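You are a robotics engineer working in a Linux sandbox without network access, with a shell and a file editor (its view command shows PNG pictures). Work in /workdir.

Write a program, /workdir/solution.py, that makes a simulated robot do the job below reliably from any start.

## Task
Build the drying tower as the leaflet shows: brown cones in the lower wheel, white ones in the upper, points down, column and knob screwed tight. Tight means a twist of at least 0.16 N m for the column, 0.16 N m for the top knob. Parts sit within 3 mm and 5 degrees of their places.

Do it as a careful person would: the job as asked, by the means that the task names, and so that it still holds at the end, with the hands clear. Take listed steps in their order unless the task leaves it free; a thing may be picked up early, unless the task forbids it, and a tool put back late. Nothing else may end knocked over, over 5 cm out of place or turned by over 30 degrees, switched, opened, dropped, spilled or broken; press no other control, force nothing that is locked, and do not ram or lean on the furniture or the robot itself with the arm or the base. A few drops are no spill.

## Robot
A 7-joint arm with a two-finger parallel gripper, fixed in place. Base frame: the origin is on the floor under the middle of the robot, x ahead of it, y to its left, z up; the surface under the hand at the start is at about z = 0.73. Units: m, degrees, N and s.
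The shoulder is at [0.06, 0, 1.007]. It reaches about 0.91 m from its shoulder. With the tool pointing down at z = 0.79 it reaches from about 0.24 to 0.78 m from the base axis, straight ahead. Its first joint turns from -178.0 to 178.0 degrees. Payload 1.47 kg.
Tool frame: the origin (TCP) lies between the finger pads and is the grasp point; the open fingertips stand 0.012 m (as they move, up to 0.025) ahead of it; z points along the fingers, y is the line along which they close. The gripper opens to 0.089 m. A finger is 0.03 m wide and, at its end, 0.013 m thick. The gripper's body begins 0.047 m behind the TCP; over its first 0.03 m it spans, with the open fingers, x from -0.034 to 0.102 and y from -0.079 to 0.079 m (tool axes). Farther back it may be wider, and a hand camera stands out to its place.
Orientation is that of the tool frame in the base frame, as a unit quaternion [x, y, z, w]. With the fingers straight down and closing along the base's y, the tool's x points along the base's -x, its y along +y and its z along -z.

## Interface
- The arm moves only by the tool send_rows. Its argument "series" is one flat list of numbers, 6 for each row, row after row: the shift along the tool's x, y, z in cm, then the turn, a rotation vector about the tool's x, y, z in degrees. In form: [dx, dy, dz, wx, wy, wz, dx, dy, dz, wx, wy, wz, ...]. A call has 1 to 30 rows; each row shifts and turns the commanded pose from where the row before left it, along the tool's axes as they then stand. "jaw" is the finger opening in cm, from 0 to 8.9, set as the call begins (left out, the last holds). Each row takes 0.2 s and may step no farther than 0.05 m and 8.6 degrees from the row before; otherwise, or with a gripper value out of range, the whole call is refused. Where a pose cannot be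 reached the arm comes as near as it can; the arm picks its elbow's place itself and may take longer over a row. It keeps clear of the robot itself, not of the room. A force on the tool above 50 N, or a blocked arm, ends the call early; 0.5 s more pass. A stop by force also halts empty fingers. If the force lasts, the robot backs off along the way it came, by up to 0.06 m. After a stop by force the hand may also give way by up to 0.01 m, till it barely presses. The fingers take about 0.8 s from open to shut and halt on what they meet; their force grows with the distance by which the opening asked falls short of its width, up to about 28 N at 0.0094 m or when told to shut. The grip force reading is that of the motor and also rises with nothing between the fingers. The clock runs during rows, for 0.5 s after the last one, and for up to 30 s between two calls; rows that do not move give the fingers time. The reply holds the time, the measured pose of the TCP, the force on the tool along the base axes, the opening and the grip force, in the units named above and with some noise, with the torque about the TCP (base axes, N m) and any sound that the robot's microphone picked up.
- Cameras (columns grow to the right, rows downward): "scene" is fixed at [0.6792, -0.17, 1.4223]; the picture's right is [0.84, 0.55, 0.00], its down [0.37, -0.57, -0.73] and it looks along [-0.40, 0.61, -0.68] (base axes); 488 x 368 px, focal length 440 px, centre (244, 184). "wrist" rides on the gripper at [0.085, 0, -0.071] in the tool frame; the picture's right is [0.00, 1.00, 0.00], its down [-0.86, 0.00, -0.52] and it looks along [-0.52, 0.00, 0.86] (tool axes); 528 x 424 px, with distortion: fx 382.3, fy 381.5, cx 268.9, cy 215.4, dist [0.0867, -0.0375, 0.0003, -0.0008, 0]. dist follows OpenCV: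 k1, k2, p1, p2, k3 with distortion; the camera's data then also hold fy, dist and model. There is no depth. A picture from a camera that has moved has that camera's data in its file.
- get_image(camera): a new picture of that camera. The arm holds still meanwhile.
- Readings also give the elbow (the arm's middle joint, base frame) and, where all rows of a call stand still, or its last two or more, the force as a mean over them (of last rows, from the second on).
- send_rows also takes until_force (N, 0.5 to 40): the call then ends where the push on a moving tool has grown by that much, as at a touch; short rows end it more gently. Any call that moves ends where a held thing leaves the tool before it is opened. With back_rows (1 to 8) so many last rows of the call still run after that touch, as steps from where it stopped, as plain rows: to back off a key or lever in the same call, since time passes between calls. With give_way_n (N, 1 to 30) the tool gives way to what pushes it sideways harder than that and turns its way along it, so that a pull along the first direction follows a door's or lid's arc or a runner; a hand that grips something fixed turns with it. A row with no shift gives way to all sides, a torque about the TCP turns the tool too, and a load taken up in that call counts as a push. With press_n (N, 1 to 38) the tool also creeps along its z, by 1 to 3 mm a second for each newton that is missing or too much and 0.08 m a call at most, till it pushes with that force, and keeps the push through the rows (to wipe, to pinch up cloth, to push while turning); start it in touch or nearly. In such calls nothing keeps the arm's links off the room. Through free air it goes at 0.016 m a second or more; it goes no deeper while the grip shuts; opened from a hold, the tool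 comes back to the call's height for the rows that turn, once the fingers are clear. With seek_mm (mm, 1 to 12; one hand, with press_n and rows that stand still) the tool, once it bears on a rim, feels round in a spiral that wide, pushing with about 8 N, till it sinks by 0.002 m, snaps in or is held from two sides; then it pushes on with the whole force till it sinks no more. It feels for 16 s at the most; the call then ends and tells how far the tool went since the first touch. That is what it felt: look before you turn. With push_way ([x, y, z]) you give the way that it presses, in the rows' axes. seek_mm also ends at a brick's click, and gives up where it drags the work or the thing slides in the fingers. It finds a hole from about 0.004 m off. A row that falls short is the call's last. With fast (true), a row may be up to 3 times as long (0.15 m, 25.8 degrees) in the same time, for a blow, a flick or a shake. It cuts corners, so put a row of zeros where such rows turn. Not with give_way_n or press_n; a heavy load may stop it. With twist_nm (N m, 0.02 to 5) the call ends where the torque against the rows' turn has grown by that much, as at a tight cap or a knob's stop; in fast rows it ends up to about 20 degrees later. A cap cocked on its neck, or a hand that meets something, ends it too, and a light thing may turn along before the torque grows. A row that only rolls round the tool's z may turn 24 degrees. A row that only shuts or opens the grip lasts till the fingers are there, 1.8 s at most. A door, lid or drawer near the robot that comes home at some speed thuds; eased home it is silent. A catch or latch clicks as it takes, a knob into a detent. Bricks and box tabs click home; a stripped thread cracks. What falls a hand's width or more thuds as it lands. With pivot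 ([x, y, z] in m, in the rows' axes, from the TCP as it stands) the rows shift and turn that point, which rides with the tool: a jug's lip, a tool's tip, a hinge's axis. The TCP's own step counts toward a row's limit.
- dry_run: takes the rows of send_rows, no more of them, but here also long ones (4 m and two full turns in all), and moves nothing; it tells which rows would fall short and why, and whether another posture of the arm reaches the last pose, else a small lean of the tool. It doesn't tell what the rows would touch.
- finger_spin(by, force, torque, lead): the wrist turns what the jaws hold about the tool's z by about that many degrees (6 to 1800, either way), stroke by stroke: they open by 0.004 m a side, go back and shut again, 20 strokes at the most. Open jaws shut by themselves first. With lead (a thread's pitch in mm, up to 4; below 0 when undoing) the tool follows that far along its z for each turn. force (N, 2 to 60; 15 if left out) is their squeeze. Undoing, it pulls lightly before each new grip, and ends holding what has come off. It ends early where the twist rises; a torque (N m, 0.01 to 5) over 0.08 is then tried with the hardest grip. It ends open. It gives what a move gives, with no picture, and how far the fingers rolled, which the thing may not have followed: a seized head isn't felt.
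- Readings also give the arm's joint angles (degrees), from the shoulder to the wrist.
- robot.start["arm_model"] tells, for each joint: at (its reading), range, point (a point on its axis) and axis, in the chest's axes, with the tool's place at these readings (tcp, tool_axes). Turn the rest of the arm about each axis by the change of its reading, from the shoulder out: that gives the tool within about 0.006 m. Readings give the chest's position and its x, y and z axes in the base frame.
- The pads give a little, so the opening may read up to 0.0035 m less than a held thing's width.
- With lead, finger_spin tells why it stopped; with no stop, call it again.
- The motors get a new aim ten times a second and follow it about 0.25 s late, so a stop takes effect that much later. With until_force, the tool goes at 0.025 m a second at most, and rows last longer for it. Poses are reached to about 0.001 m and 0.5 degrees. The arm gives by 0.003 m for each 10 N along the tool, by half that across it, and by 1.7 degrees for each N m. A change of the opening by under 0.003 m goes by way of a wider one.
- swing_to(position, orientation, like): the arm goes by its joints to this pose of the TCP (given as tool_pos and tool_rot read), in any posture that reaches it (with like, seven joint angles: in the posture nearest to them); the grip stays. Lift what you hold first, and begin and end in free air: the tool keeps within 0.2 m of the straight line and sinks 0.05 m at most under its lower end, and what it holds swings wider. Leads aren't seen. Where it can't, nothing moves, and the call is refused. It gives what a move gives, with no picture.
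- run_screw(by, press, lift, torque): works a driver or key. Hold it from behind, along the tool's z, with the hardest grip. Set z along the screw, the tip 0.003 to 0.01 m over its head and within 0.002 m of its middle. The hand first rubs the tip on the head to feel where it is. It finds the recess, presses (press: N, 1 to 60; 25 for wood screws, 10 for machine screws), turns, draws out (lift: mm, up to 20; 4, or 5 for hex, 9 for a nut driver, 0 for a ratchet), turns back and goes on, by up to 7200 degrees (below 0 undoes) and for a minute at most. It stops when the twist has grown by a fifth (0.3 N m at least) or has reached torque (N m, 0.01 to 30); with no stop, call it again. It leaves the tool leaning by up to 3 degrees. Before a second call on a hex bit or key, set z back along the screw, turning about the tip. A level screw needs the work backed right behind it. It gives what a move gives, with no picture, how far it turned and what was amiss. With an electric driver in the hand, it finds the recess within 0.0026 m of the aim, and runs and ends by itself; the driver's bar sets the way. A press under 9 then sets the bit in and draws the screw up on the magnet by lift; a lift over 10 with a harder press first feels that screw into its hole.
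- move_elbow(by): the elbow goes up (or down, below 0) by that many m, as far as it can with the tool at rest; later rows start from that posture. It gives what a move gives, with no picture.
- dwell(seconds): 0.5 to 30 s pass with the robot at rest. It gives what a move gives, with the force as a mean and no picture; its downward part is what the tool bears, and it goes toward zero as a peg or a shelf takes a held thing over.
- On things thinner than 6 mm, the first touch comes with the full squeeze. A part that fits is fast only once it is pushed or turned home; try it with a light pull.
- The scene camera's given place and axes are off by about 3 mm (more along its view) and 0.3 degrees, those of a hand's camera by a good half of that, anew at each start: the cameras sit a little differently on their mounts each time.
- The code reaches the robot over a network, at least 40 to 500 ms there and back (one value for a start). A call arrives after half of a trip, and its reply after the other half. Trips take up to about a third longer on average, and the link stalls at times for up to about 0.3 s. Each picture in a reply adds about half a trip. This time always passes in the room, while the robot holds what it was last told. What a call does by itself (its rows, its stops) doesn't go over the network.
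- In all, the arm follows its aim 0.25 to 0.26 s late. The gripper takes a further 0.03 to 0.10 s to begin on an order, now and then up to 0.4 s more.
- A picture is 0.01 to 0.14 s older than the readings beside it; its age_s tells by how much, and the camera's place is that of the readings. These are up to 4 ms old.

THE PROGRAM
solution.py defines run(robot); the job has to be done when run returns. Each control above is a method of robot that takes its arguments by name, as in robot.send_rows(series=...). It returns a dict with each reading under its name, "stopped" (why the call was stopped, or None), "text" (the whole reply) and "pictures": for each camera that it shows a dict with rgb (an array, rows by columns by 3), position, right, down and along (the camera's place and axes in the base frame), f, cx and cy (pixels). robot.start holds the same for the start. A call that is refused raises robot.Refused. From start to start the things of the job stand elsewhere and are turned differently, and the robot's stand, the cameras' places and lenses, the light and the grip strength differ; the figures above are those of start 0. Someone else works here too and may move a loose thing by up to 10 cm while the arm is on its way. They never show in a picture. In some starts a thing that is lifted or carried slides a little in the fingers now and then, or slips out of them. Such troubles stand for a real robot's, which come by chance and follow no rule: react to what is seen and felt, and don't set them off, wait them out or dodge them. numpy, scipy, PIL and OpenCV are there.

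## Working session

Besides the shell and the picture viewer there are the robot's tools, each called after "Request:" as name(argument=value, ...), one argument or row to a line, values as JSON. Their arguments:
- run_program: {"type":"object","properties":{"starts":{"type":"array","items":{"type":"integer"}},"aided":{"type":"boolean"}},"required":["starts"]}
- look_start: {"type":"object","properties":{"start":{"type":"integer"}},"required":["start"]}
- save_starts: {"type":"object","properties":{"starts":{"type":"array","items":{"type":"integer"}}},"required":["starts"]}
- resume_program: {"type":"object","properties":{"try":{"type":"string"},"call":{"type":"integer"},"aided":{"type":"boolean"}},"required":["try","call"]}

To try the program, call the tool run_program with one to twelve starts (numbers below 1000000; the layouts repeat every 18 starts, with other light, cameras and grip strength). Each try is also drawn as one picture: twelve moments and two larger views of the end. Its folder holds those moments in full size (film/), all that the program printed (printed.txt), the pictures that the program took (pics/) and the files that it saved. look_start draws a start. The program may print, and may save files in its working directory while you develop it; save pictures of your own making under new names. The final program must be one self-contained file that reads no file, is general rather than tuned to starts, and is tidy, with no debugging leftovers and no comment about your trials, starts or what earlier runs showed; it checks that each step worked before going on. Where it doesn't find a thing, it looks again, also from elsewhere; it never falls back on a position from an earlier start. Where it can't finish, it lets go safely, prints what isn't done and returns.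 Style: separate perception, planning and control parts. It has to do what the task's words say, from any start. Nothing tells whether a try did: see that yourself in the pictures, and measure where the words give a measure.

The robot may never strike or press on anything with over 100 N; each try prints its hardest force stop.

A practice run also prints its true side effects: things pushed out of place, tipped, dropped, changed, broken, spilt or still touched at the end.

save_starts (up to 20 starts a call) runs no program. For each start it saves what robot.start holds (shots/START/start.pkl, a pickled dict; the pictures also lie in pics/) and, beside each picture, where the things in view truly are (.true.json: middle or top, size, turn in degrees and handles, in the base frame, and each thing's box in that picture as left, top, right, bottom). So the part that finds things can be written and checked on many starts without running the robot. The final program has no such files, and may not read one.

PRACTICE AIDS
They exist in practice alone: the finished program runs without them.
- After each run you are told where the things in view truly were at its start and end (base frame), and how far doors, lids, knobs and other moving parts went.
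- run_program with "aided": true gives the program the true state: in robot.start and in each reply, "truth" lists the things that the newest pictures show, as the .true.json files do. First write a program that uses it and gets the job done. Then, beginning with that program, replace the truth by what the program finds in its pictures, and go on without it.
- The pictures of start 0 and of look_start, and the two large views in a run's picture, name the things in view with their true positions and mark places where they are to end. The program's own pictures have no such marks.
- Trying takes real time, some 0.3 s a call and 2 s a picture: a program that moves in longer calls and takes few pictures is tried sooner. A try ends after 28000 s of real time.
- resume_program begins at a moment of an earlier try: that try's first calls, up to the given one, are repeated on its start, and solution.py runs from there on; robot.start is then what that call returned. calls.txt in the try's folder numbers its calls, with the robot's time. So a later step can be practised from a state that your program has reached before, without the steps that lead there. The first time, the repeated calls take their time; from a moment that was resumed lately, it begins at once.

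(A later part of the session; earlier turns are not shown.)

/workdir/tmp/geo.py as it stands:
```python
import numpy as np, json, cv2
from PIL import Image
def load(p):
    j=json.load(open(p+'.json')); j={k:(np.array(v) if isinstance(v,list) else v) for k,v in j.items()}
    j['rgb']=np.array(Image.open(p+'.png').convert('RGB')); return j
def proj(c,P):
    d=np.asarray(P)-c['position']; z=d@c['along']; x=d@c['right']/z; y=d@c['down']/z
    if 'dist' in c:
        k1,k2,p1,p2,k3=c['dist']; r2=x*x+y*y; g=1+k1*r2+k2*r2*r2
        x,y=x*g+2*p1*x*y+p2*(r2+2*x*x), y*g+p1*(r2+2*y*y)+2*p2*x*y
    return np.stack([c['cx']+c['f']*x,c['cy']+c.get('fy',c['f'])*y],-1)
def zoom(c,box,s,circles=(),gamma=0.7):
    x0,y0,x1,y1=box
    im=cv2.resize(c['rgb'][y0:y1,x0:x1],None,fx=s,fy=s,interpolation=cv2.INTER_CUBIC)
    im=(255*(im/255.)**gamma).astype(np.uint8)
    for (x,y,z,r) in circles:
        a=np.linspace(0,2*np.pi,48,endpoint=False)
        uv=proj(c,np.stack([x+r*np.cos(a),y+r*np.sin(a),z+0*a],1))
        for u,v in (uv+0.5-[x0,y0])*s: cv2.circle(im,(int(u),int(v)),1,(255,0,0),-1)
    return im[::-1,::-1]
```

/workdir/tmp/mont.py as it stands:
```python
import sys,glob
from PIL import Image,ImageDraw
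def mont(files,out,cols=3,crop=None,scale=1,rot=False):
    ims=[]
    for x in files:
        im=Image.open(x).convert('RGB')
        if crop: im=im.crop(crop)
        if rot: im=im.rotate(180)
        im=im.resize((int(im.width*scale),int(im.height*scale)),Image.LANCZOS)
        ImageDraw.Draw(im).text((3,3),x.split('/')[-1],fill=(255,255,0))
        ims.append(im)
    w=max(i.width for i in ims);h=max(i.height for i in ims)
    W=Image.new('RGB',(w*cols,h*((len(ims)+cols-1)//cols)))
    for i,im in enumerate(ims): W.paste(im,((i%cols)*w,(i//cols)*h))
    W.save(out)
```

```bash
cd /workdir; python3 - <<'E'
import re,ast,numpy as np
for s in range(1,13):
    L=[l for l in open(f'runs/012_start{s}/printed.txt') if 'REL' in l]
    prev=None
    for l in L:
        m=re.match(r"\s*REL (\w+) ([a-z ]+) (\[.*?\]|None) (.*) o ([\d.]+) t ([\d.]+)",l)
        tag,name,rel,rest,o,t=m.groups()
        if rel=='None': print(s,tag,name,'None');continue
        rel=np.array([float(x) for x in rel.strip('[]').split()])
        tilt=ast.literal_eval(rest)[0]
        if tag=='shut': prev=(rel,tilt)
        elif prev is not None and tag in('up','over','wait','back'):
            if np.abs(rel-prev[0]).max()>=2 or abs(tilt-prev[1])>=2: print(s,tag,name,prev,rel,tilt,o,t)
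            prev=(rel,tilt)
E
```

```text
1 over brown cone (array([ 0., -0., 47.]), 0) [ 21.  30. 203.] 90 0.0084 100.6
1 back brown cone (array([-0.,  0., 48.]), 0) [-1.  0. 44.] 0 0.0111 168.1
2 wait brown cone (array([ 1.,  0., 48.]), 0) [-1. -0. 48.] 0 0.0115 185.0
2 up white cone (array([-0.,  0., 49.]), 0) [ 0.  0. 44.] 0 0.0113 208.7
3 up brown cone (array([-1., -0., 48.]), 0) [-1.  0. 45.] 0 0.0111 133.7
3 wait brown cone (array([ 1.,  0., 47.]), 0) [-0.  0. 49.] 0 0.0119 163.1
3 back brown cone (array([-0.,  0., 49.]), 0) [ 0. -0. 47.] 0 0.0111 167.2
3 up white cone (array([ 0., -0., 49.]), 0) [-0. -0. 45.] 1 0.0113 292.4
5 up cone wheel (array([24., 76., 32.]), 0) [ 24.  75. 200.] 0 0.0002 25.8
5 over cone wheel (array([ 24.,  75., 200.]), 0) [ -78. -124.  200.] 0 0.0002 29.1
5 back cone wheel (array([ -78., -124.,  200.]), 0) [ 24.  75. 199.] 0 0.0002 32.9
6 back brown cone (array([ 1., -0., 48.]), 0) [ 0.  0. 45.] 0 0.0113 179.2
6 back white cone (array([ 0., -0., 48.]), 0) [ 50.  -5. 170.] 0 0.0088 250.8
8 back cone wheel (array([ 1.,  0., 31.]), 0) [-1.  0. 32.] 0 0.0297 27.9
8 back brown cone (array([ 1., -1., 49.]), 0) [ 1.  1. 48.] 0 0.0109 122.2
8 up brown cone (array([ 0.,  0., 48.]), 0) [ 2. -0. 48.] 0 0.0115 160.5
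10 up cone wheel (array([-45.,  53.,  32.]), 0) [-47.  52. 200.] 0 0.0001 23.1
10 over cone wheel (array([-47.,  52., 200.]), 0) [ 108. -148.  200.] 0 0.0001 26.1
10 back cone wheel (array([ 108., -148.,  200.]), 0) [-46.  54. 200.] 0 0.0001 29.3
11 back white cone (array([-1.,  0., 47.]), 1) [-1. -1. 44.] 0 0.0113 230.6
12 up column (array([ 0., -0., 15.]), 0) [ 0.  0. 17.] 0 0.0245 68.7
```

```bash
cd /workdir; for s in 5 10; do echo "== $s"; grep -n -B6 -A3 "REL down cone wheel" runs/012_start$s/printed.txt | head -14 | cut -c1-220; done; echo; grep -n -B12 -A8 "LOST" runs/012_start1/printed.txt | cut -c1-260;  grep -n -B12 -A8 "LOST" runs/012_start6/printed.txt | cut -c1-260
```

```text
== 5
10-KNOWN top knob [([-0.047, 0.728, 0.741], 102.0)]
11-KNOWN carrying block [([0.415, 0.327, 0.745], -16.0)]
12-KNOWN catch tray [([0.704, -0.081, 0.745], -45.0)]
13-[swing] t=16.5 p=[0.0632, 0.5003, 0.9501] e=[0.2 0.3 0.1] [-0.2  0.   0. ] F=[0.2, 0.0, 0.4] M=[0.01, 0.01, -0.02] o=0.0886 g=0.1 J7=0.9 []
14-[move] t=18.8 p=[0.0627, 0.4999, 0.867] e=[-0.3 -0.1  0.5] [-0. -0.  0.] F=[0.0, -0.3, 0.5] M=[0.0, 0.01, 0.02] o=0.0501 g=0.1 J7=2.2 []
15-[move] t=21.5 p=[0.0626, 0.4993, 0.7821] e=[-0.4 -0.7  0.6] [-0.  -0.2  0. ] F=[0.4, 0.3, 0.1] M=[0.01, 0.01, 0.04] o=0.0501 g=0.0 J7=4.5 []
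16:   REL down cone wheel [24. 76. 32.] (0, [0.139, 0.523, 0.75]) o 0.0501 t 21.5
17-[jaw] t=23.0 p=[0.0626, 0.4993, 0.7822] e=[-0.4 -0.7  0.7] [-0. -0.  0.] F=[0.6, -0.3, -0.7] M=[-0.02, 0.0, 0.02] o=0.0002 g=20.9 J7=4.5 ['mean force: [0.01, -0.29, -0.02]']
18-   REL shut cone wheel [24. 76. 32.] (0, [0.139, 0.523, 0.75]) o 0.0002 t 23.0
19-[move] t=25.8 p=[0.0633, 0.4999, 0.9498] e=[ 0.3 -0.1 -0.2] [-0.  -0.2  0. ] F=[0.4, 0.3, 0.0] M=[-0.04, 0.02, 0.0] o=0.0002 g=21.2 J7=1.2 []
--
22-   REL over cone wheel [ -78. -124.  200.] (0, [0.139, 0.523, 0.75]) o 0.0002 t 29.1
23-   REL wait cone wheel [ -78. -124.  200.] (0, [0.139, 0.523, 0.75]) o 0.0002 t 29.1
24-[move] t=32.9 p=[0.0634, 0.4992, 0.9489] e=[ 0.4 -0.8 -1.1] [-0.  -0.2  0. ] F=[-0.5, 0.0, 0.1] M=[0.01, 0.02, 0.01] o=0.0002 g=21.4 J7=1.3 []
== 10
9-KNOWN column [([0.356, 0.525, 0.786], -73.0)]
10-KNOWN top knob [([0.522, 0.007, 0.741], -62.0)]
11-KNOWN leaflet [([0.799, 0.105, 0.863], -97.0)]
12-[swing] t=14.2 p=[0.3555, 0.2777, 0.9508] e=[-0.5  1.7  0.8] [-0.  -0.3  0.1] F=[0.0, -1.1, -0.4] M=[-0.02, -0.03, 0.0] o=0.0887 g=0.0 J7=1.1 []
13-[move] t=17.0 p=[0.3558, 0.2747, 0.8658] e=[-0.2 -1.3 -0.7] [-0.  -0.3 -0. ] F=[0.2, -0.3, 0.0] M=[-0.01, 0.0, -0.01] o=0.05 g=0.0 J7=0.4 []
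14-[move] t=19.1 p=[0.356, 0.2754, 0.7816] e=[ 0.  -0.6  0.1] [-0.  -0.3  0.1] F=[-0.1, 0.3, -0.5] M=[-0.03, 0.01, -0.03] o=0.05 g=0.0 J7=-0.3 []
15:   REL down cone wheel [-45.  53.  32.] (0, [0.359, 0.206, 0.75]) o 0.05 t 19.1
16-[jaw] t=20.5 p=[0.356, 0.2754, 0.7818] e=[ 0.  -0.6  0.3] [-0.  -0.3  0.1] F=[0.2, 0.1, 0.3] M=[0.01, 0.04, -0.01] o=0.0001 g=20.5 J7=-0.3 ['mean force: [-0.02, 0.13, 0.23]']
17-   REL shut cone wheel [-45.  53.  32.] (0, [0.359, 0.206, 0.75]) o 0.0001 t 20.5
18-[move] t=23.1 p=[0.3565, 0.2759, 0.9504] e=[ 0.5 -0.1  0.4] [-0.  -0.3  0.1] F=[0.0, 0.2, -0.3] M=[0.04, 0.0, 0.03] o=0.0001 g=21.3 J7=0.4 []
--
21-   REL over cone wheel [ 108. -148.  200.] (0, [0.592, 0.455, 0.75]) o 0.0001 t 26.1
22-   REL wait cone wheel [ 108. -148.  200.] (0, [0.592, 0.455, 0.75]) o 0.0001 t 26.1
23-[move] t=29.3 p=[0.3553, 0.2764, 0.9504] e=[-0.7  0.4  0.4] [ 0.  -0.1  0.1] F=[0.2, 0.2, -0.1] M=[0.01, 0.0, 0.01] o=0.0001 g=21.2 J7=0.0 []

65-[jaw] t=86.0 p=[0.5071, 0.2677, 0.8287] e=[ 0.1  0.7 -0.3] [0.1 0.1 0.1] F=[-0.5, 0.1, -0.4] M=[0.01, 0.0, -0.01] o=0.0261 g=0.0 J7=0.7 ['mean force: [-0.13, -0.07, -0.17]']
66-[move] t=88.4 p=[0.5071, 0.2673, 0.95] e=[0.1 0.3 0. ] [0.1 0.1 0.1] F=[0.8, 0.0, -0.3] M=[-0.01, 0.02, -0.01] o=0.0261 g=0.0 J7=0.3 []
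67-[swing] t=89.5 p=[0.542, 0.2524, 0.9498] e=[ 0.   0.4 -0.2] [0.1 0.2 0.3] F=[0.0, 0.0, -0.1] M=[0.01, -0.01, 0.0] o=0.0261 g=0.1 J7=-3.3 []
68-[move] t=91.4 p=[0.5421, 0.2521, 0.9126] e=[ 0.1  0.1 -0.4] [-0.1  0.2  0.3] F=[-0.3, -0.5, -0.6] M=[0.0, -0.06, 0.02] o=0.0261 g=0.1 J7=-3.7 []
69-[move] t=93.8 p=[0.5423, 0.252, 0.8276] e=[ 0.3  0.  -0.4] [-0.  -0.  -0.2] F=[0.4, 1.0, -0.2] M=[0.01, 0.0, 0.0] o=0.0261 g=0.1 J7=-4.5 []
70-   REL down brown cone [-0. -0. 48.] (0, [0.542, 0.252, 0.78]) o 0.0261 t 93.8
71-[jaw] t=94.9 p=[0.5424, 0.252, 0.8278] e=[ 0.4  0.  -0.2] [ 0.  -0.1 -0.2] F=[0.4, 0.3, -0.4] M=[-0.01, 0.01, 0.02] o=0.0111 g=12.9 J7=-4.5 ['mean force: [-0.05, -0.02, -0.05]']
72-   REL shut brown cone [-0. -0. 48.] (0, [0.542, 0.252, 0.78]) o 0.0111 t 94.9
73-[move] t=97.3 p=[0.5419, 0.2515, 0.9501] e=[-0.1 -0.5  0.1] [ 0.  -0.1 -0.2] F=[0.1, 0.5, 0.3] M=[0.0, -0.03, 0.02] o=0.0111 g=12.1 J7=-2.3 []
74-   REL up brown cone [ 0. -0. 47.] (0, [0.542, 0.252, 0.903]) o 0.0111 t 97.3
75-[move] t=100.6 p=[0.4218, 0.3969, 0.9508] e=[-0.2 -0.1  0.8] [-0.2 -0.2  0. ] F=[0.1, 0.1, 0.5] M=[-0.02, 0.0, 0.01] o=0.0084 g=0.0 J7=-0.2 ['heard: thud', 'stopped in row 11: the held thing left the tool; the commanded pose is now the measured one']
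76-   REL over brown cone [ 21.  30. 203.] (90, [0.459, 0.392, 0.748]) o 0.0084 t 100.6
77:LOST brown cone over ['chest axes: [[1.0, 0.0, 0.0], [0.0, 1.0, 0.0], [0.0, 0.0, 1.0]]', 'heard: thud', 'stopped in row 11: the held thing left the tool; the commanded pose is now the measured one']
78-[dwell] t=103.3 p=[0.4218, 0.3969, 0.9508] e=[0. 0. 0.] [-0.2 -0.2  0. ] F=[-0.1, 0.8, 1.1] M=[0.02, 0.03, -0.02] o=0.0084 g=0.0 J7=-0.2 ['mean force: [0.13, -0.17, -0.22]']
79-   T brown cone [0.507, 0.267, 0.78] -20.0 0 [0.738, 0.822] {}
80-   T brown cone [0.459, 0.392, 0.748] 47.0 90 [0.739, 0.756] {}
81-   T brown cone [0.578, 0.238, 0.78] -22.0 0 [0.738, 0.822] {}
82-   T brown cone [0.613, 0.224, 0.78] -22.0 0 [0.738, 0.822] {}
83-   T brown cone [0.648, 0.209, 0.78] -22.0 0 [0.738, 0.822] {}
84-   T brown cone [0.507, 0.267, 0.78] -20.0 0 [0.738, 0.822] {}
85-   T brown cone [0.459, 0.392, 0.748] 47.0 90 [0.739, 0.756] {}
176-[move] t=238.6 p=[0.6452, 0.3222, 0.9129] e=[ 0.2  0.2 -0.1] [-0.  -0.   0.2] F=[-0.6, -0.2, -0.2] M=[0.0, 0.02, -0.01] o=0.0264 g=0.0 J7=0.5 []
177-[move] t=241.0 p=[0.6449, 0.3224, 0.8279] e=[-0.1  0.4 -0.1] [-0.  -0.   0.2] F=[0.1, 0.7, 0.2] M=[-0.03, 0.0, 0.01] o=0.0264 g=0.0 J7=0.7 []
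178-   REL down white cone [-0.  0. 48.] (0, [0.645, 0.322, 0.78]) o 0.0264 t 241.0
179-[jaw] t=242.2 p=[0.6449, 0.3224, 0.828] e=[-0.1  0.4  0. ] [-0.1 -0.   0.2] F=[0.4, -0.7, -0.3] M=[0.02, 0.01, -0.02] o=0.011 g=11.4 J7=0.7 ['mean force: [-0.03, -0.12, -0.01]']
180-   REL shut white cone [-1. -0. 48.] (0, [0.644, 0.322, 0.78]) o 0.011 t 242.2
181-[move] t=244.7 p=[0.6446, 0.322, 0.9501] e=[-0.4  0.   0.1] [-0.1 -0.   0.2] F=[-0.3, -0.2, 0.7] M=[-0.01, 0.01, 0.01] o=0.011 g=11.8 J7=0.6 []
182-   REL up white cone [-1. -0. 48.] (0, [0.644, 0.322, 0.902]) o 0.011 t 244.7
183-[move] t=248.0 p=[0.3861, 0.3571, 0.9499] e=[ 0.1  0.1 -0.1] [-0.2  0.2 -0.2] F=[-0.4, 0.4, 0.1] M=[0.0, 0.0, -0.01] o=0.011 g=11.8 J7=0.7 []
184-   REL over white cone [ 0. -0. 48.] (0, [0.386, 0.357, 0.902]) o 0.011 t 248.0
185-   REL wait white cone [ 0. -0. 48.] (0, [0.386, 0.357, 0.902]) o 0.011 t 248.0
186-[move] t=250.8 p=[0.5958, 0.3286, 0.9498] e=[-49.2   6.6  -0.2] [-0.2 -0.1  3.4] F=[0.3, -1.4, -0.9] M=[0.14, -0.01, -0.03] o=0.0088 g=0.0 J7=0.1 ['stopped in row 10: the held thing left the tool; the commanded pose is now the measured one']
187-   REL back white cone [ 50.  -5. 170.] (0, [0.635, 0.359, 0.78]) o 0.0088 t 250.8
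188:LOST white cone back ['chest axes: [[1.0, -0.0002, 0.0001], [0.0002, 1.0, 0.0002], [-0.0001, -0.0002, 1.0]]', 'stopped in row 10: the held thing left the tool; the commanded pose is now the measured one']
189-[dwell] t=253.5 p=[0.5948, 0.3299, 0.9496] e=[-1.   1.3 -0.2] [-0.   0.1  3.7] F=[0.6, -0.2, 0.5] M=[-0.03, 0.03, 0.02] o=0.0088 g=0.0 J7=0.0 ['mean force: [0.18, -0.21, -0.08]']
190-   T white cone [0.635, 0.359, 0.78] -72.0 0 [0.738, 0.822] {}
191-   T white cone [0.619, 0.297, 0.764] 36.0 88 [0.756, 0.773] {}
192-   T white cone [0.654, 0.286, 0.78] -74.0 0 [0.738, 0.822] {}
193-   T white cone [0.665, 0.249, 0.78] -74.0 0 [0.738, 0.822] {}
194-   T white cone [0.676, 0.213, 0.78] -74.0 0 [0.738, 0.822] {}
195-   T white cone [0.635, 0.359, 0.78] -72.0 0 [0.738, 0.822] {}
196-   T white cone [0.619, 0.297, 0.764] 36.0 88 [0.756, 0.773] {}
```

```bash
cd /workdir; python3 - <<'E'
import sys; sys.path.insert(0,'tmp')
from mont import mont
mont(['runs/012_start1/pics/%s.png'%x for x in ['004_wrist','007_wrist','009_wrist','012_wrist','005_scene','013_scene','079_wrist','080_scene','016_wrist']],'tmp/m.png',3)
E
```

```text
(no output)
```

View /workdir/tmp/m.png

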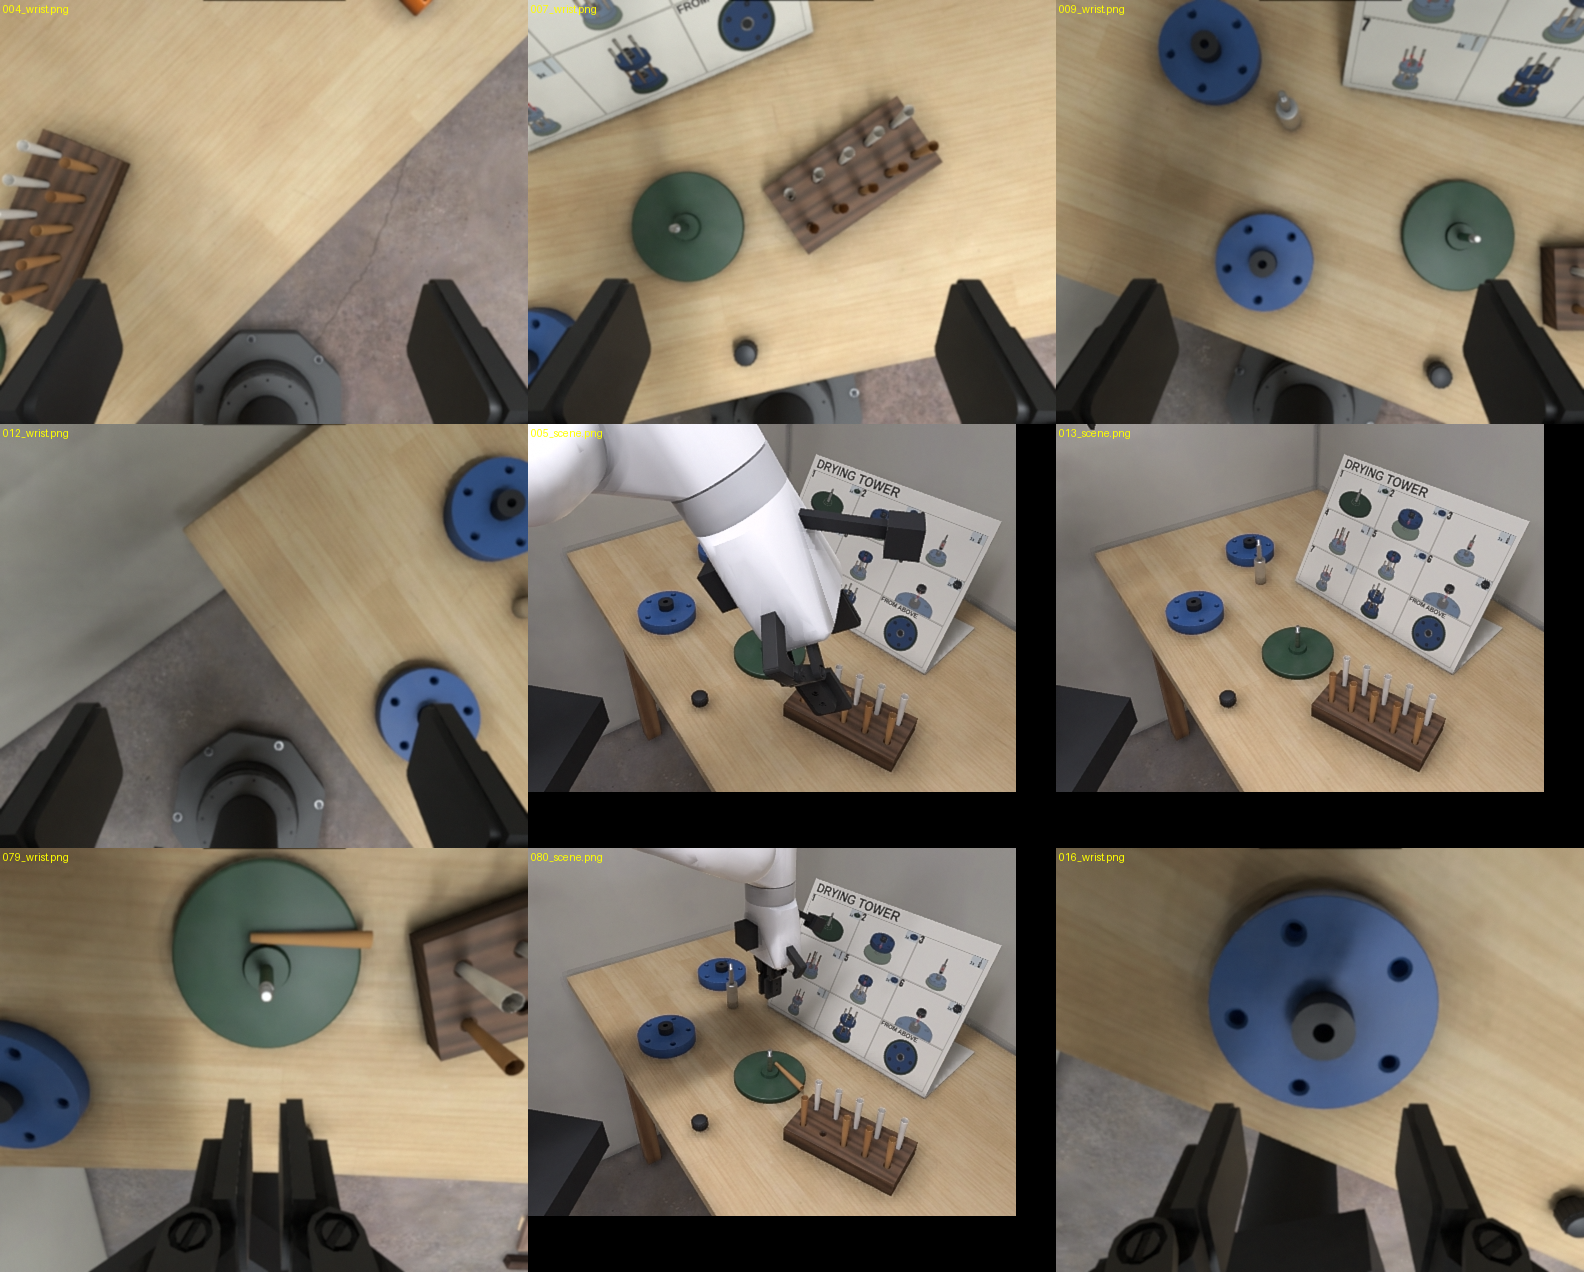

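```bash
cd /workdir; python3 - <<'E'
import sys; sys.path.insert(0,'tmp')
from mont import mont
fs=[f'runs/012_start{s}/pics/{"009" if s not in(9,10) else "007"}_wrist.png' for s in range(1,13)]
mont(fs,'tmp/m.png',4,scale=.8)
import pickle,numpy as np,json
for s in range(18):
    st=pickle.load(open(f'shots/{s}/start.pkl','rb'))
    c=st['pictures']['scene']; p=np.array(c['position']);a=np.array(c['along'])
    q=p+a*(0.73-p[2])/a[2]
    az=lambda p:np.degrees(np.arctan2(p[1],p[0]-.06))
    import glob
    T=[]
    for f in glob.glob(f'shots/{s}/pics/*.true.json'):
        j=json.load(open(f)); T+=j if isinstance(j,list) else j.get('things',j.get('truth'))
    T=[t for t in T if t['name'] in('tower foot','cone wheel','column','top knob','carrying block')]
    A=[az(t['centre']) for t in T]
    print(s,'look',round(az(q)),round(np.hypot(q[0]-.06,q[1]),2),'tcp',round(az(st['tool_pos'])),st['tool_pos'],'parts',round(min(A)),round(max(A)),st['chest position'], np.round(np.array(st['pictures']['wrist']['position'])-st['tool_pos'],3))
E
```

```text
Traceback (most recent call last):
  File "<stdin>", line 4, in <module>
  File "/workdir/tmp/mont.py", line 6, in mont
    im=Image.open(x).convert('RGB')
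       ~~~~~~~~~~^^^
FileNotFoundError: [Errno 2] No such file or directory: 'runs/012_start7/pics/009_wrist.png'
```

View /workdir/tmp/m.png

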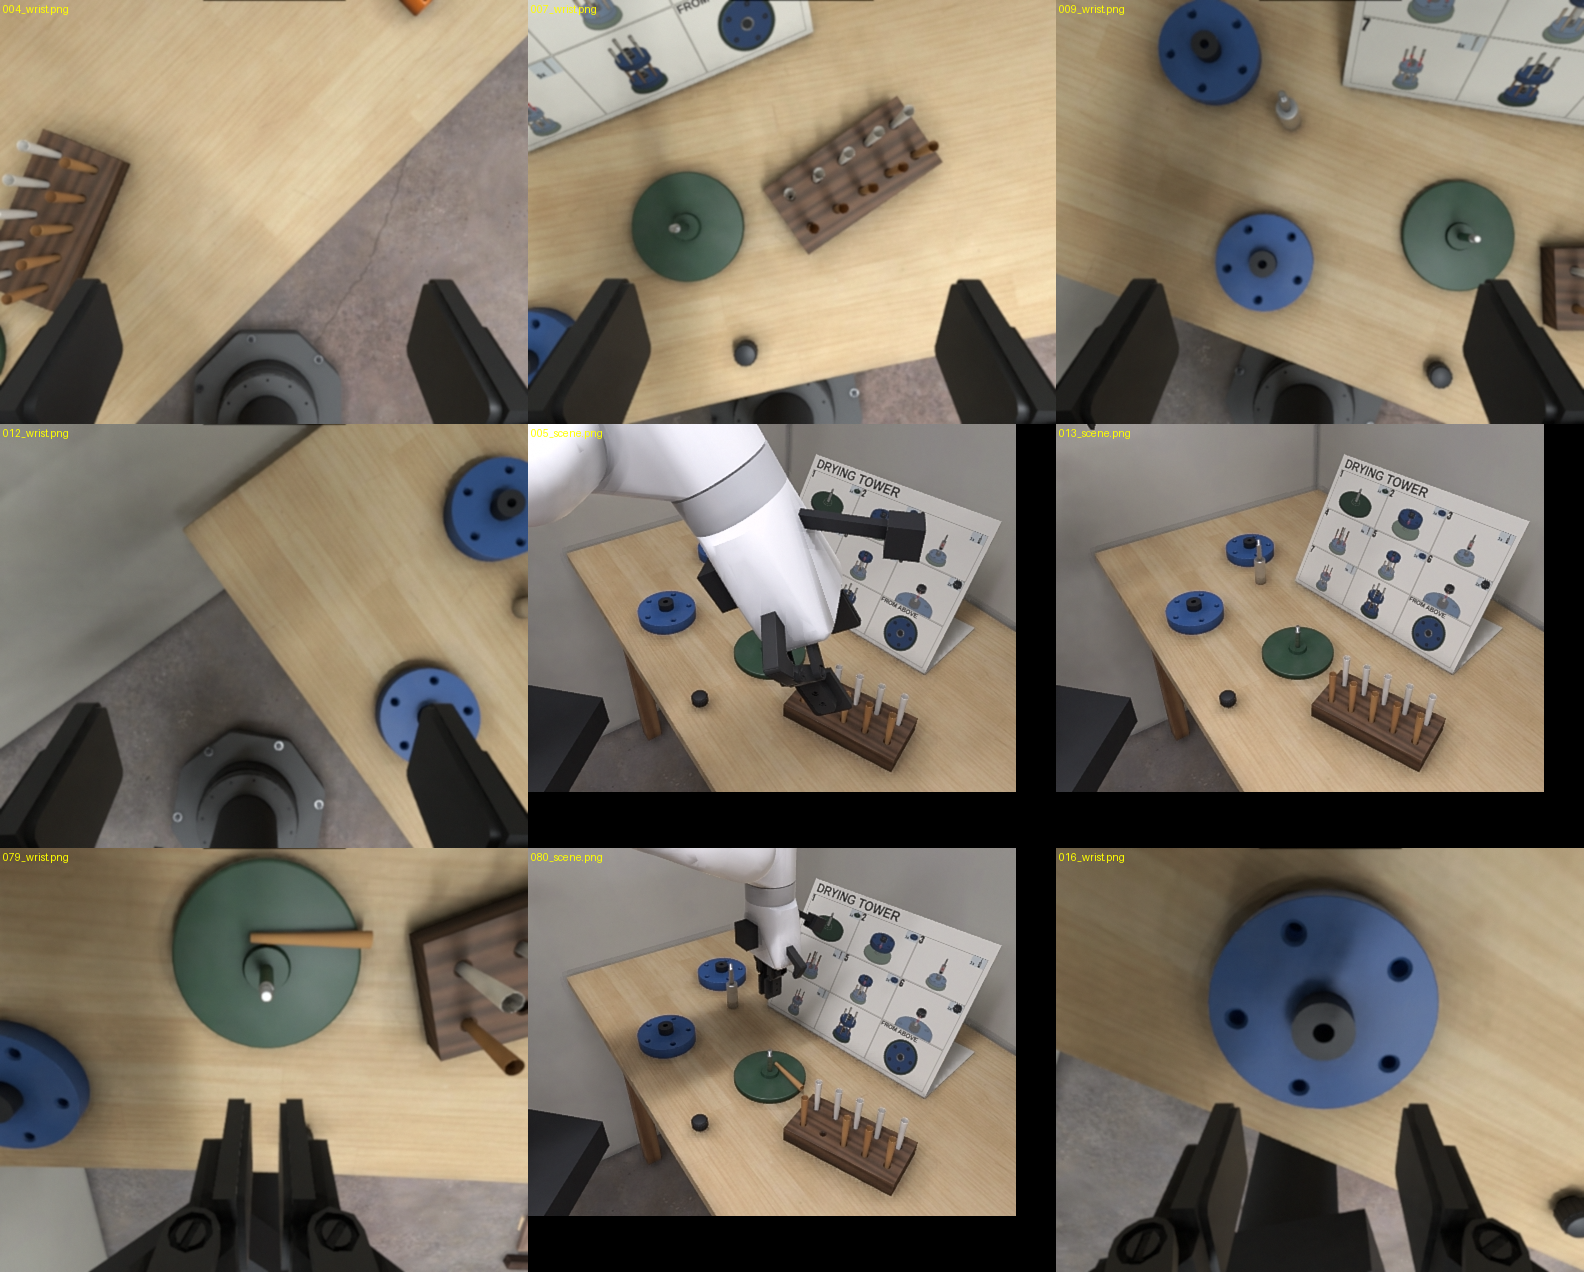

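```bash
cd /workdir; python3 - <<'E'
import sys,glob; sys.path.insert(0,'tmp')
from mont import mont
fs=[sorted(glob.glob(f'runs/012_start{s}/pics/*_wrist.png'))[3 if s not in(9,10) else 2] for s in range(1,13)]
mont(fs,'tmp/m.png',4,scale=.75)
import pickle,numpy as np,json
for s in range(18):
    st=pickle.load(open(f'shots/{s}/start.pkl','rb'))
    c=st['pictures']['scene']; p=np.array(c['position']);a=np.array(c['along'])
    q=p+a*(0.73-p[2])/a[2]
    az=lambda p:np.degrees(np.arctan2(p[1],p[0]-.06))
    T=[]
    for f in glob.glob(f'shots/{s}/pics/*.true.json'):
        j=json.load(open(f)); T+=j if isinstance(j,list) else j.get('things',j.get('truth'))
    T=[t for t in T if t['name'] in('tower foot','cone wheel','column','top knob','carrying block')]
    A=[az(t['centre']) for t in T]
    print(s,'look',round(az(q)),round(np.hypot(q[0]-.06,q[1]),2),'tcp',round(az(st['tool_pos'])),st['tool_pos'],'parts',round(min(A)),round(max(A)),st['chest position'], np.round(np.array(st['pictures']['wrist']['position'])-st['tool_pos'],3))
print(st['arm_model'])
E
```

```text
0 look 65 0.5 tcp 69 [0.1819, 0.315, 0.9859] parts 31 93 [-0.0002, 0.0001, 1.0068] [-0.085  0.     0.071]
1 look 58 0.64 tcp 79 [0.1554, 0.4996, 0.9895] parts 43 77 [0.0001, 0.0002, 1.007] [-0.085  0.001  0.071]
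2 look 68 0.6 tcp 36 [0.3951, 0.2411, 1.0406] parts 36 88 [-0.0002, 0.0001, 1.007] [-0.086 -0.     0.072]
3 look 63 0.52 tcp 8 [0.4663, 0.0573, 0.99] parts 42 99 [-0.0, -0.0001, 1.0072] [-0.085 -0.     0.071]
4 look 48 0.64 tcp 13 [0.454, 0.0902, 0.9917] parts 28 83 [0.0, 0.0, 1.0071] [-0.085 -0.001  0.071]
5 look 79 0.68 tcp 23 [0.3973, 0.1415, 1.0825] parts 43 105 [-0.0, 0.0, 1.0073] [-0.084 -0.     0.071]
6 look 52 0.57 tcp 3 [0.461, 0.0215, 1.0681] parts 26 87 [-0.0001, -0.0001, 1.007] [-0.085 -0.     0.071]
7 look 82 0.53 tcp 96 [0.0195, 0.3765, 1.064] parts 65 103 [0.0, -0.0, 1.0068] [-0.084  0.001  0.071]
8 look 62 0.6 tcp 57 [0.2961, 0.3672, 0.979] parts 29 90 [-0.0001, 0.0, 1.007] [-0.085 -0.001  0.071]
9 look 16 0.38 tcp 8 [0.4596, 0.0538, 1.038] parts -9 62 [-0.0001, 0.0, 1.0071] [-0.085  0.     0.071]
10 look 24 0.59 tcp 48 [0.3912, 0.3635, 1.0577] parts 1 61 [0.0001, 0.0, 1.0071] [-0.085  0.001  0.071]
11 look 40 0.66 tcp -12 [0.4568, -0.0877, 0.9833] parts 54 79 [0.0, 0.0, 1.007] [-0.086 -0.     0.071]
12 look 67 0.7 tcp 80 [0.1234, 0.3572, 1.0616] parts 66 100 [-0.0001, -0.0, 1.0071] [-0.085 -0.     0.072]
13 look 61 0.55 tcp 49 [0.2985, 0.279, 0.9899] parts 22 94 [-0.0001, 0.0001, 1.007] [-0.085  0.001  0.071]
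14 look 60 0.61 tcp 39 [0.4036, 0.28, 1.0614] parts 36 80 [0.0002, -0.0, 1.007] [-0.085 -0.     0.071]
15 look 72 0.54 tcp 66 [0.2248, 0.3684, 1.042] parts 44 86 [0.0, 0.0, 1.0069] [-0.085  0.001  0.072]
16 look 20 0.53 tcp 34 [0.4025, 0.2285, 1.0805] parts -4 56 [-0.0001, 0.0002, 1.0069] [-0.085 -0.     0.072]
17 look 64 0.53 tcp 17 [0.4148, 0.1085, 1.0627] parts 29 92 [-0.0001, -0.0002, 1.0069] [-0.085 -0.     0.071]
{'at': [88.57, -41.05, -50.89, 120.13, -30.67, 88.82, -133.58], 'range': [[-175.0, 175.0], [-116.0, 118.0], [-175.0, 175.0], [-3.0, 181.0], [-175.0, 175.0], [-95.0, 178.0], [-175.0, 175.0]], 'point': [[0.06, 0.0, 0.0], [0.06, 0.0, 0.0], [0.0552, -0.1924, 0.221], [0.0965, -0.1684, 0.2427], [0.3622, 0.0533, 0.3024], [0.3622, 0.0533, 0.3024], [0.4147, 0.1083, 0.2054]], 'axis': [[0.0, 0.0, 1.0], [-0.9997, 0.025, 0.0], [-0.0164, -0.6565, 0.7541], [-0.6159, 0.6008, 0.5096], [0.6895, 0.724, -0.0203], [-0.7242, 0.6896, -0.0004], [0.0004, -0.0001, -1.0]], 'slides': [False, False, False, False, False, False, False], 'tcp': [0.4147, 0.1083, 0.0556], 'tool_axes': [[-1.0, 0.0004, -0.0004], [0.0004, 1.0, -0.0001], [0.0004, -0.0001, -1.0]]}
```

View /workdir/tmp/m.png

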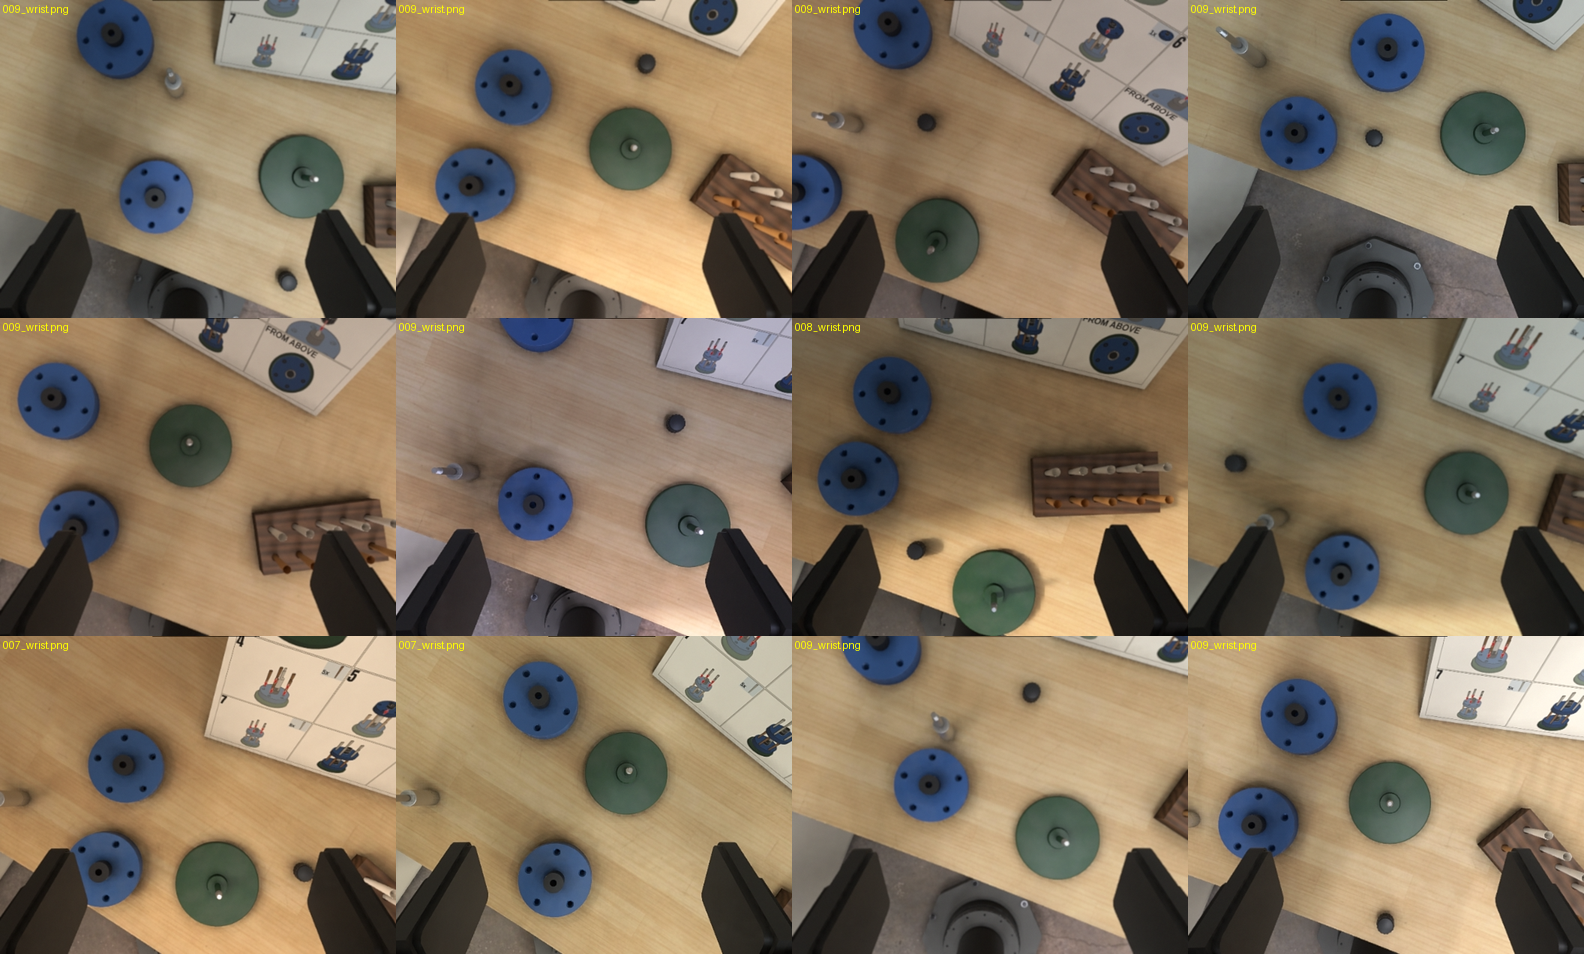

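```bash
cd /workdir; cat runs/012_start1/pics/009_wrist.json; echo; cat > tmp/data.py <<'E'
import sys,glob,re,ast,json,numpy as np
sys.path.insert(0,'/workdir/tmp')
from geo import load,proj
def known(s):
    K={}
    for l in open(f'/workdir/runs/012_start{s}/printed.txt'):
        if l.startswith('KNOWN'):
            n,r=l[6:].split(' [',1); K[n]=ast.literal_eval('['+r)
    for f in glob.glob(f'/workdir/shots/{s}/pics/*.true.json'):
        j=json.load(open(f)); T=j if isinstance(j,list) else j.get('things',j.get('truth'))
        for t in T:
            L=K.setdefault(t['name'],[])
            if all(np.hypot(t['centre'][0]-c[0],t['centre'][1]-c[1])>.01 for c,_ in L): L.append((t['centre'],t['yaw']))
    return K
def wrist(s): return [f[:-4] for f in sorted(glob.glob(f'/workdir/runs/012_start{s}/pics/*_wrist.png'))]
E
python3 - <<'E'
import sys; sys.path.insert(0,'/workdir/tmp')
from data import *
import cv2
np.set_printoptions(precision=2,suppress=True,linewidth=200)
def feat(rgb):
    L=np.log(rgb.astype(float)+4); return np.stack([L[...,0]-L[...,1],L[...,2]-L[...,1],L.mean(-1)],-1)
out={}
for s in range(1,13):
    K=known(s); row=[]
    for f in wrist(s)[1:5]:
        c=load(f); F=feat(cv2.GaussianBlur(c['rgb'],(0,0),.7))
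        warm=(F[...,0]-F[...,1]>.2)&(F[...,2]>np.median(F[...,2]))
        tb=np.median(F[warm],0); row.append(tb)
        def samp(n,P):
            uv=proj(c,np.array(P)).round().astype(int)
            ok=(uv[:,0]>0)&(uv[:,0]<528)&(uv[:,1]>0)&(uv[:,1]<275)
            if ok.all(): out.setdefault(n,[]).append(np.median(F[uv[:,1],uv[:,0]],0)-tb)
        a=np.linspace(0,6.28,12); ring=lambda p,r,z:np.stack([p[0]+r*np.cos(a),p[1]+r*np.sin(a),z+0*a],1)
        for p,_ in K['cone wheel']: samp('wheel',ring(p,.033,.754)); samp('hub',ring(p,.011,.77))
        for p,_ in K['tower foot']: samp('foot',ring(p,.05,.74))
        for p,_ in K['top knob']: samp('knob',ring(p,.008,.75))
        for p,_ in K['column']: samp('colsh',ring(p,.009,.792)); samp('colbody',[[p[0],p[1],z] for z in(.74,.75,.76)]);samp('colshaft',[[p[0],p[1],z] for z in(.81,.82,.83)]); samp('table',ring(p,.05,.73))
        for p,_ in K.get('carrying block',[]): samp('block',ring(p,.012,.76))
        for p,_ in K.get('leaflet',[]): samp('leaflet',ring(p,.005,.863))
        for n in('brown cone','white cone'):
            for p,_ in K.get(n,[]): samp(n,[[p[0],p[1],z] for z in(.775,.79,.80)])
    print(s,np.array(row).ravel())
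for n,v in out.items():
    v=np.array(v); print(n,len(v),'med',np.median(v,0),'p5',np.percentile(v,5,0),'p95',np.percentile(v,95,0))
E
```

```text
{"position": [0.2777, 0.4913, 1.2252], "right": [0.9145, -0.4046, -0.0017], "down": [-0.4046, -0.9145, 0.0034], "along": [-0.0029, -0.0025, -1.0], "f": 382.3, "cx": 268.9, "cy": 215.4, "fy": 381.5, "dist": [0.0867, -0.0375, 0.0003, -0.0008, 0], "model": "radial", "age_s": 0.038}
1 [ 0.11 -0.23  5.19  0.11 -0.22  5.24  0.12 -0.24  5.    0.12 -0.25  4.98]
2 [ 0.19 -0.3   5.26  0.2  -0.33  5.15  0.2  -0.34  5.04  0.19 -0.32  4.98]
3 [ 0.19 -0.26  4.93  0.19 -0.25  5.02  0.19 -0.27  4.86  0.2  -0.28  4.73]
4 [ 0.09 -0.2   5.15  0.09 -0.21  5.1   0.09 -0.22  4.97  0.1  -0.23  4.8 ]
5 [ 0.21 -0.29  5.1   0.21 -0.28  5.09  0.21 -0.3   4.93  0.21 -0.3   4.86]
6 [ 0.18 -0.16  5.23  0.18 -0.16  5.04  0.15 -0.13  4.97  0.14 -0.13  4.83]
7 [ 0.16 -0.32  5.34  0.19 -0.32  5.23  0.2  -0.33  4.71  0.19 -0.33  4.85]
8 [ 0.12 -0.28  5.29  0.13 -0.3   5.21  0.12 -0.28  4.81  0.12 -0.27  4.81]
9 [ 0.22 -0.36  5.23  0.22 -0.36  5.04  0.23 -0.37  4.81  0.14 -0.16  4.99]
10 [ 0.15 -0.31  5.17  0.14 -0.31  5.02  0.15 -0.33  5.03  0.1  -0.15  4.93]
11 [ 0.14 -0.25  5.25  0.14 -0.25  5.22  0.15 -0.26  5.07  0.15 -0.27  5.15]
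12 [ 0.14 -0.24  5.31  0.15 -0.24  5.33  0.15 -0.25  5.16  0.15 -0.26  5.05]
block 16 med [ 0.12  0.05 -0.89] p5 [ 0.08 -0.07 -1.28] p95 [ 0.17  0.12 -0.71]
brown cone 67 med [ 0.21 -0.24 -0.62] p5 [ 0.15 -0.66 -1.86] p95 [ 0.45 -0.17 -0.3 ]
white cone 74 med [-0.08  0.16 -0.09] p5 [-0.11  0.09 -0.85] p95 [-0.03  0.21  0.12]
foot 8 med [-0.35  0.11 -0.73] p5 [-0.4   0.05 -0.92] p95 [-0.34  0.14 -0.61]
wheel 26 med [-0.53  0.7  -0.62] p5 [-0.56  0.66 -0.86] p95 [-0.45  0.72 -0.44]
hub 31 med [-0.16  0.3  -1.11] p5 [-0.2   0.27 -1.32] p95 [-0.13  0.36 -0.84]
colsh 16 med [-0.12  0.23 -0.22] p5 [-0.14  0.17 -0.35] p95 [-0.09  0.27 -0.03]
colbody 19 med [-0.04  0.11 -0.28] p5 [-0.15  0.01 -0.53] p95 [0.01 0.29 0.08]
colshaft 15 med [-0.11  0.24 -0.19] p5 [-0.14  0.05 -0.49] p95 [-0.01  0.26  0.22]
table 15 med [ 0.02 -0.02 -0.12] p5 [-0.01 -0.03 -0.22] p95 [ 0.03  0.01 -0.01]
knob 12 med [-0.16  0.29 -1.09] p5 [-0.19  0.26 -1.31] p95 [-0.12  0.35 -0.92]
leaflet 3 med [-0.11  0.2   0.21] p5 [-0.12  0.06 -0.14] p95 [-0.03  0.2   0.25]
```

```bash
cd /workdir; python3 - <<'E'
import sys; sys.path.insert(0,'/workdir/tmp')
from data import *
import cv2,itertools
from PIL import Image
c0=dict(position=np.array([.085,0,-.071]),right=np.array([0,1.,0]),down=np.array([-.8566,0,-.516]),along=np.array([-.516,0,.8566]),f=382.3,fy=381.5,cx=268.9,cy=215.4,dist=[0.0867,-0.0375,0.0003,-0.0008,0])
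def tip(o): return -0.030+np.sqrt(.055**2-((o-.018)/2)**2)
W=wrist(1); ims=[]
for f,o in [(W[3],.0886),(W[5],.05),(W[6],.030),(W[9],.0245),(W[10],.026),(W[11],.0113)]:
    c=load(f); im=(255*(c['rgb']/255.)**.5).astype(np.uint8).copy()
    t=tip(o)
    for sg in(-1,1):
        for (xs,ys,zs) in [((-.016,.016),(o/2,o/2+.014),(t,t-.05)),((-.018,.018),(o/2,o/2+.032),(t-.04,t-.07))]:
            P=np.array(list(itertools.product(xs,[sg*y for y in ys],zs)))
            d=P-c0['position']; z=d@c0['along']; uv=np.stack([c0['cx']+c0['f']*(d@c0['right'])/z,c0['cy']+c0['f']*(d@c0['down'])/z],1)
            cv2.polylines(im,[cv2.convexHull(uv.astype(np.int32))],True,(255,0,0))
    ims.append(im[200:])
Image.fromarray(np.vstack([np.hstack(ims[:3]),np.hstack(ims[3:])])).save('tmp/m.png')
E
```

```text
(no output)
```

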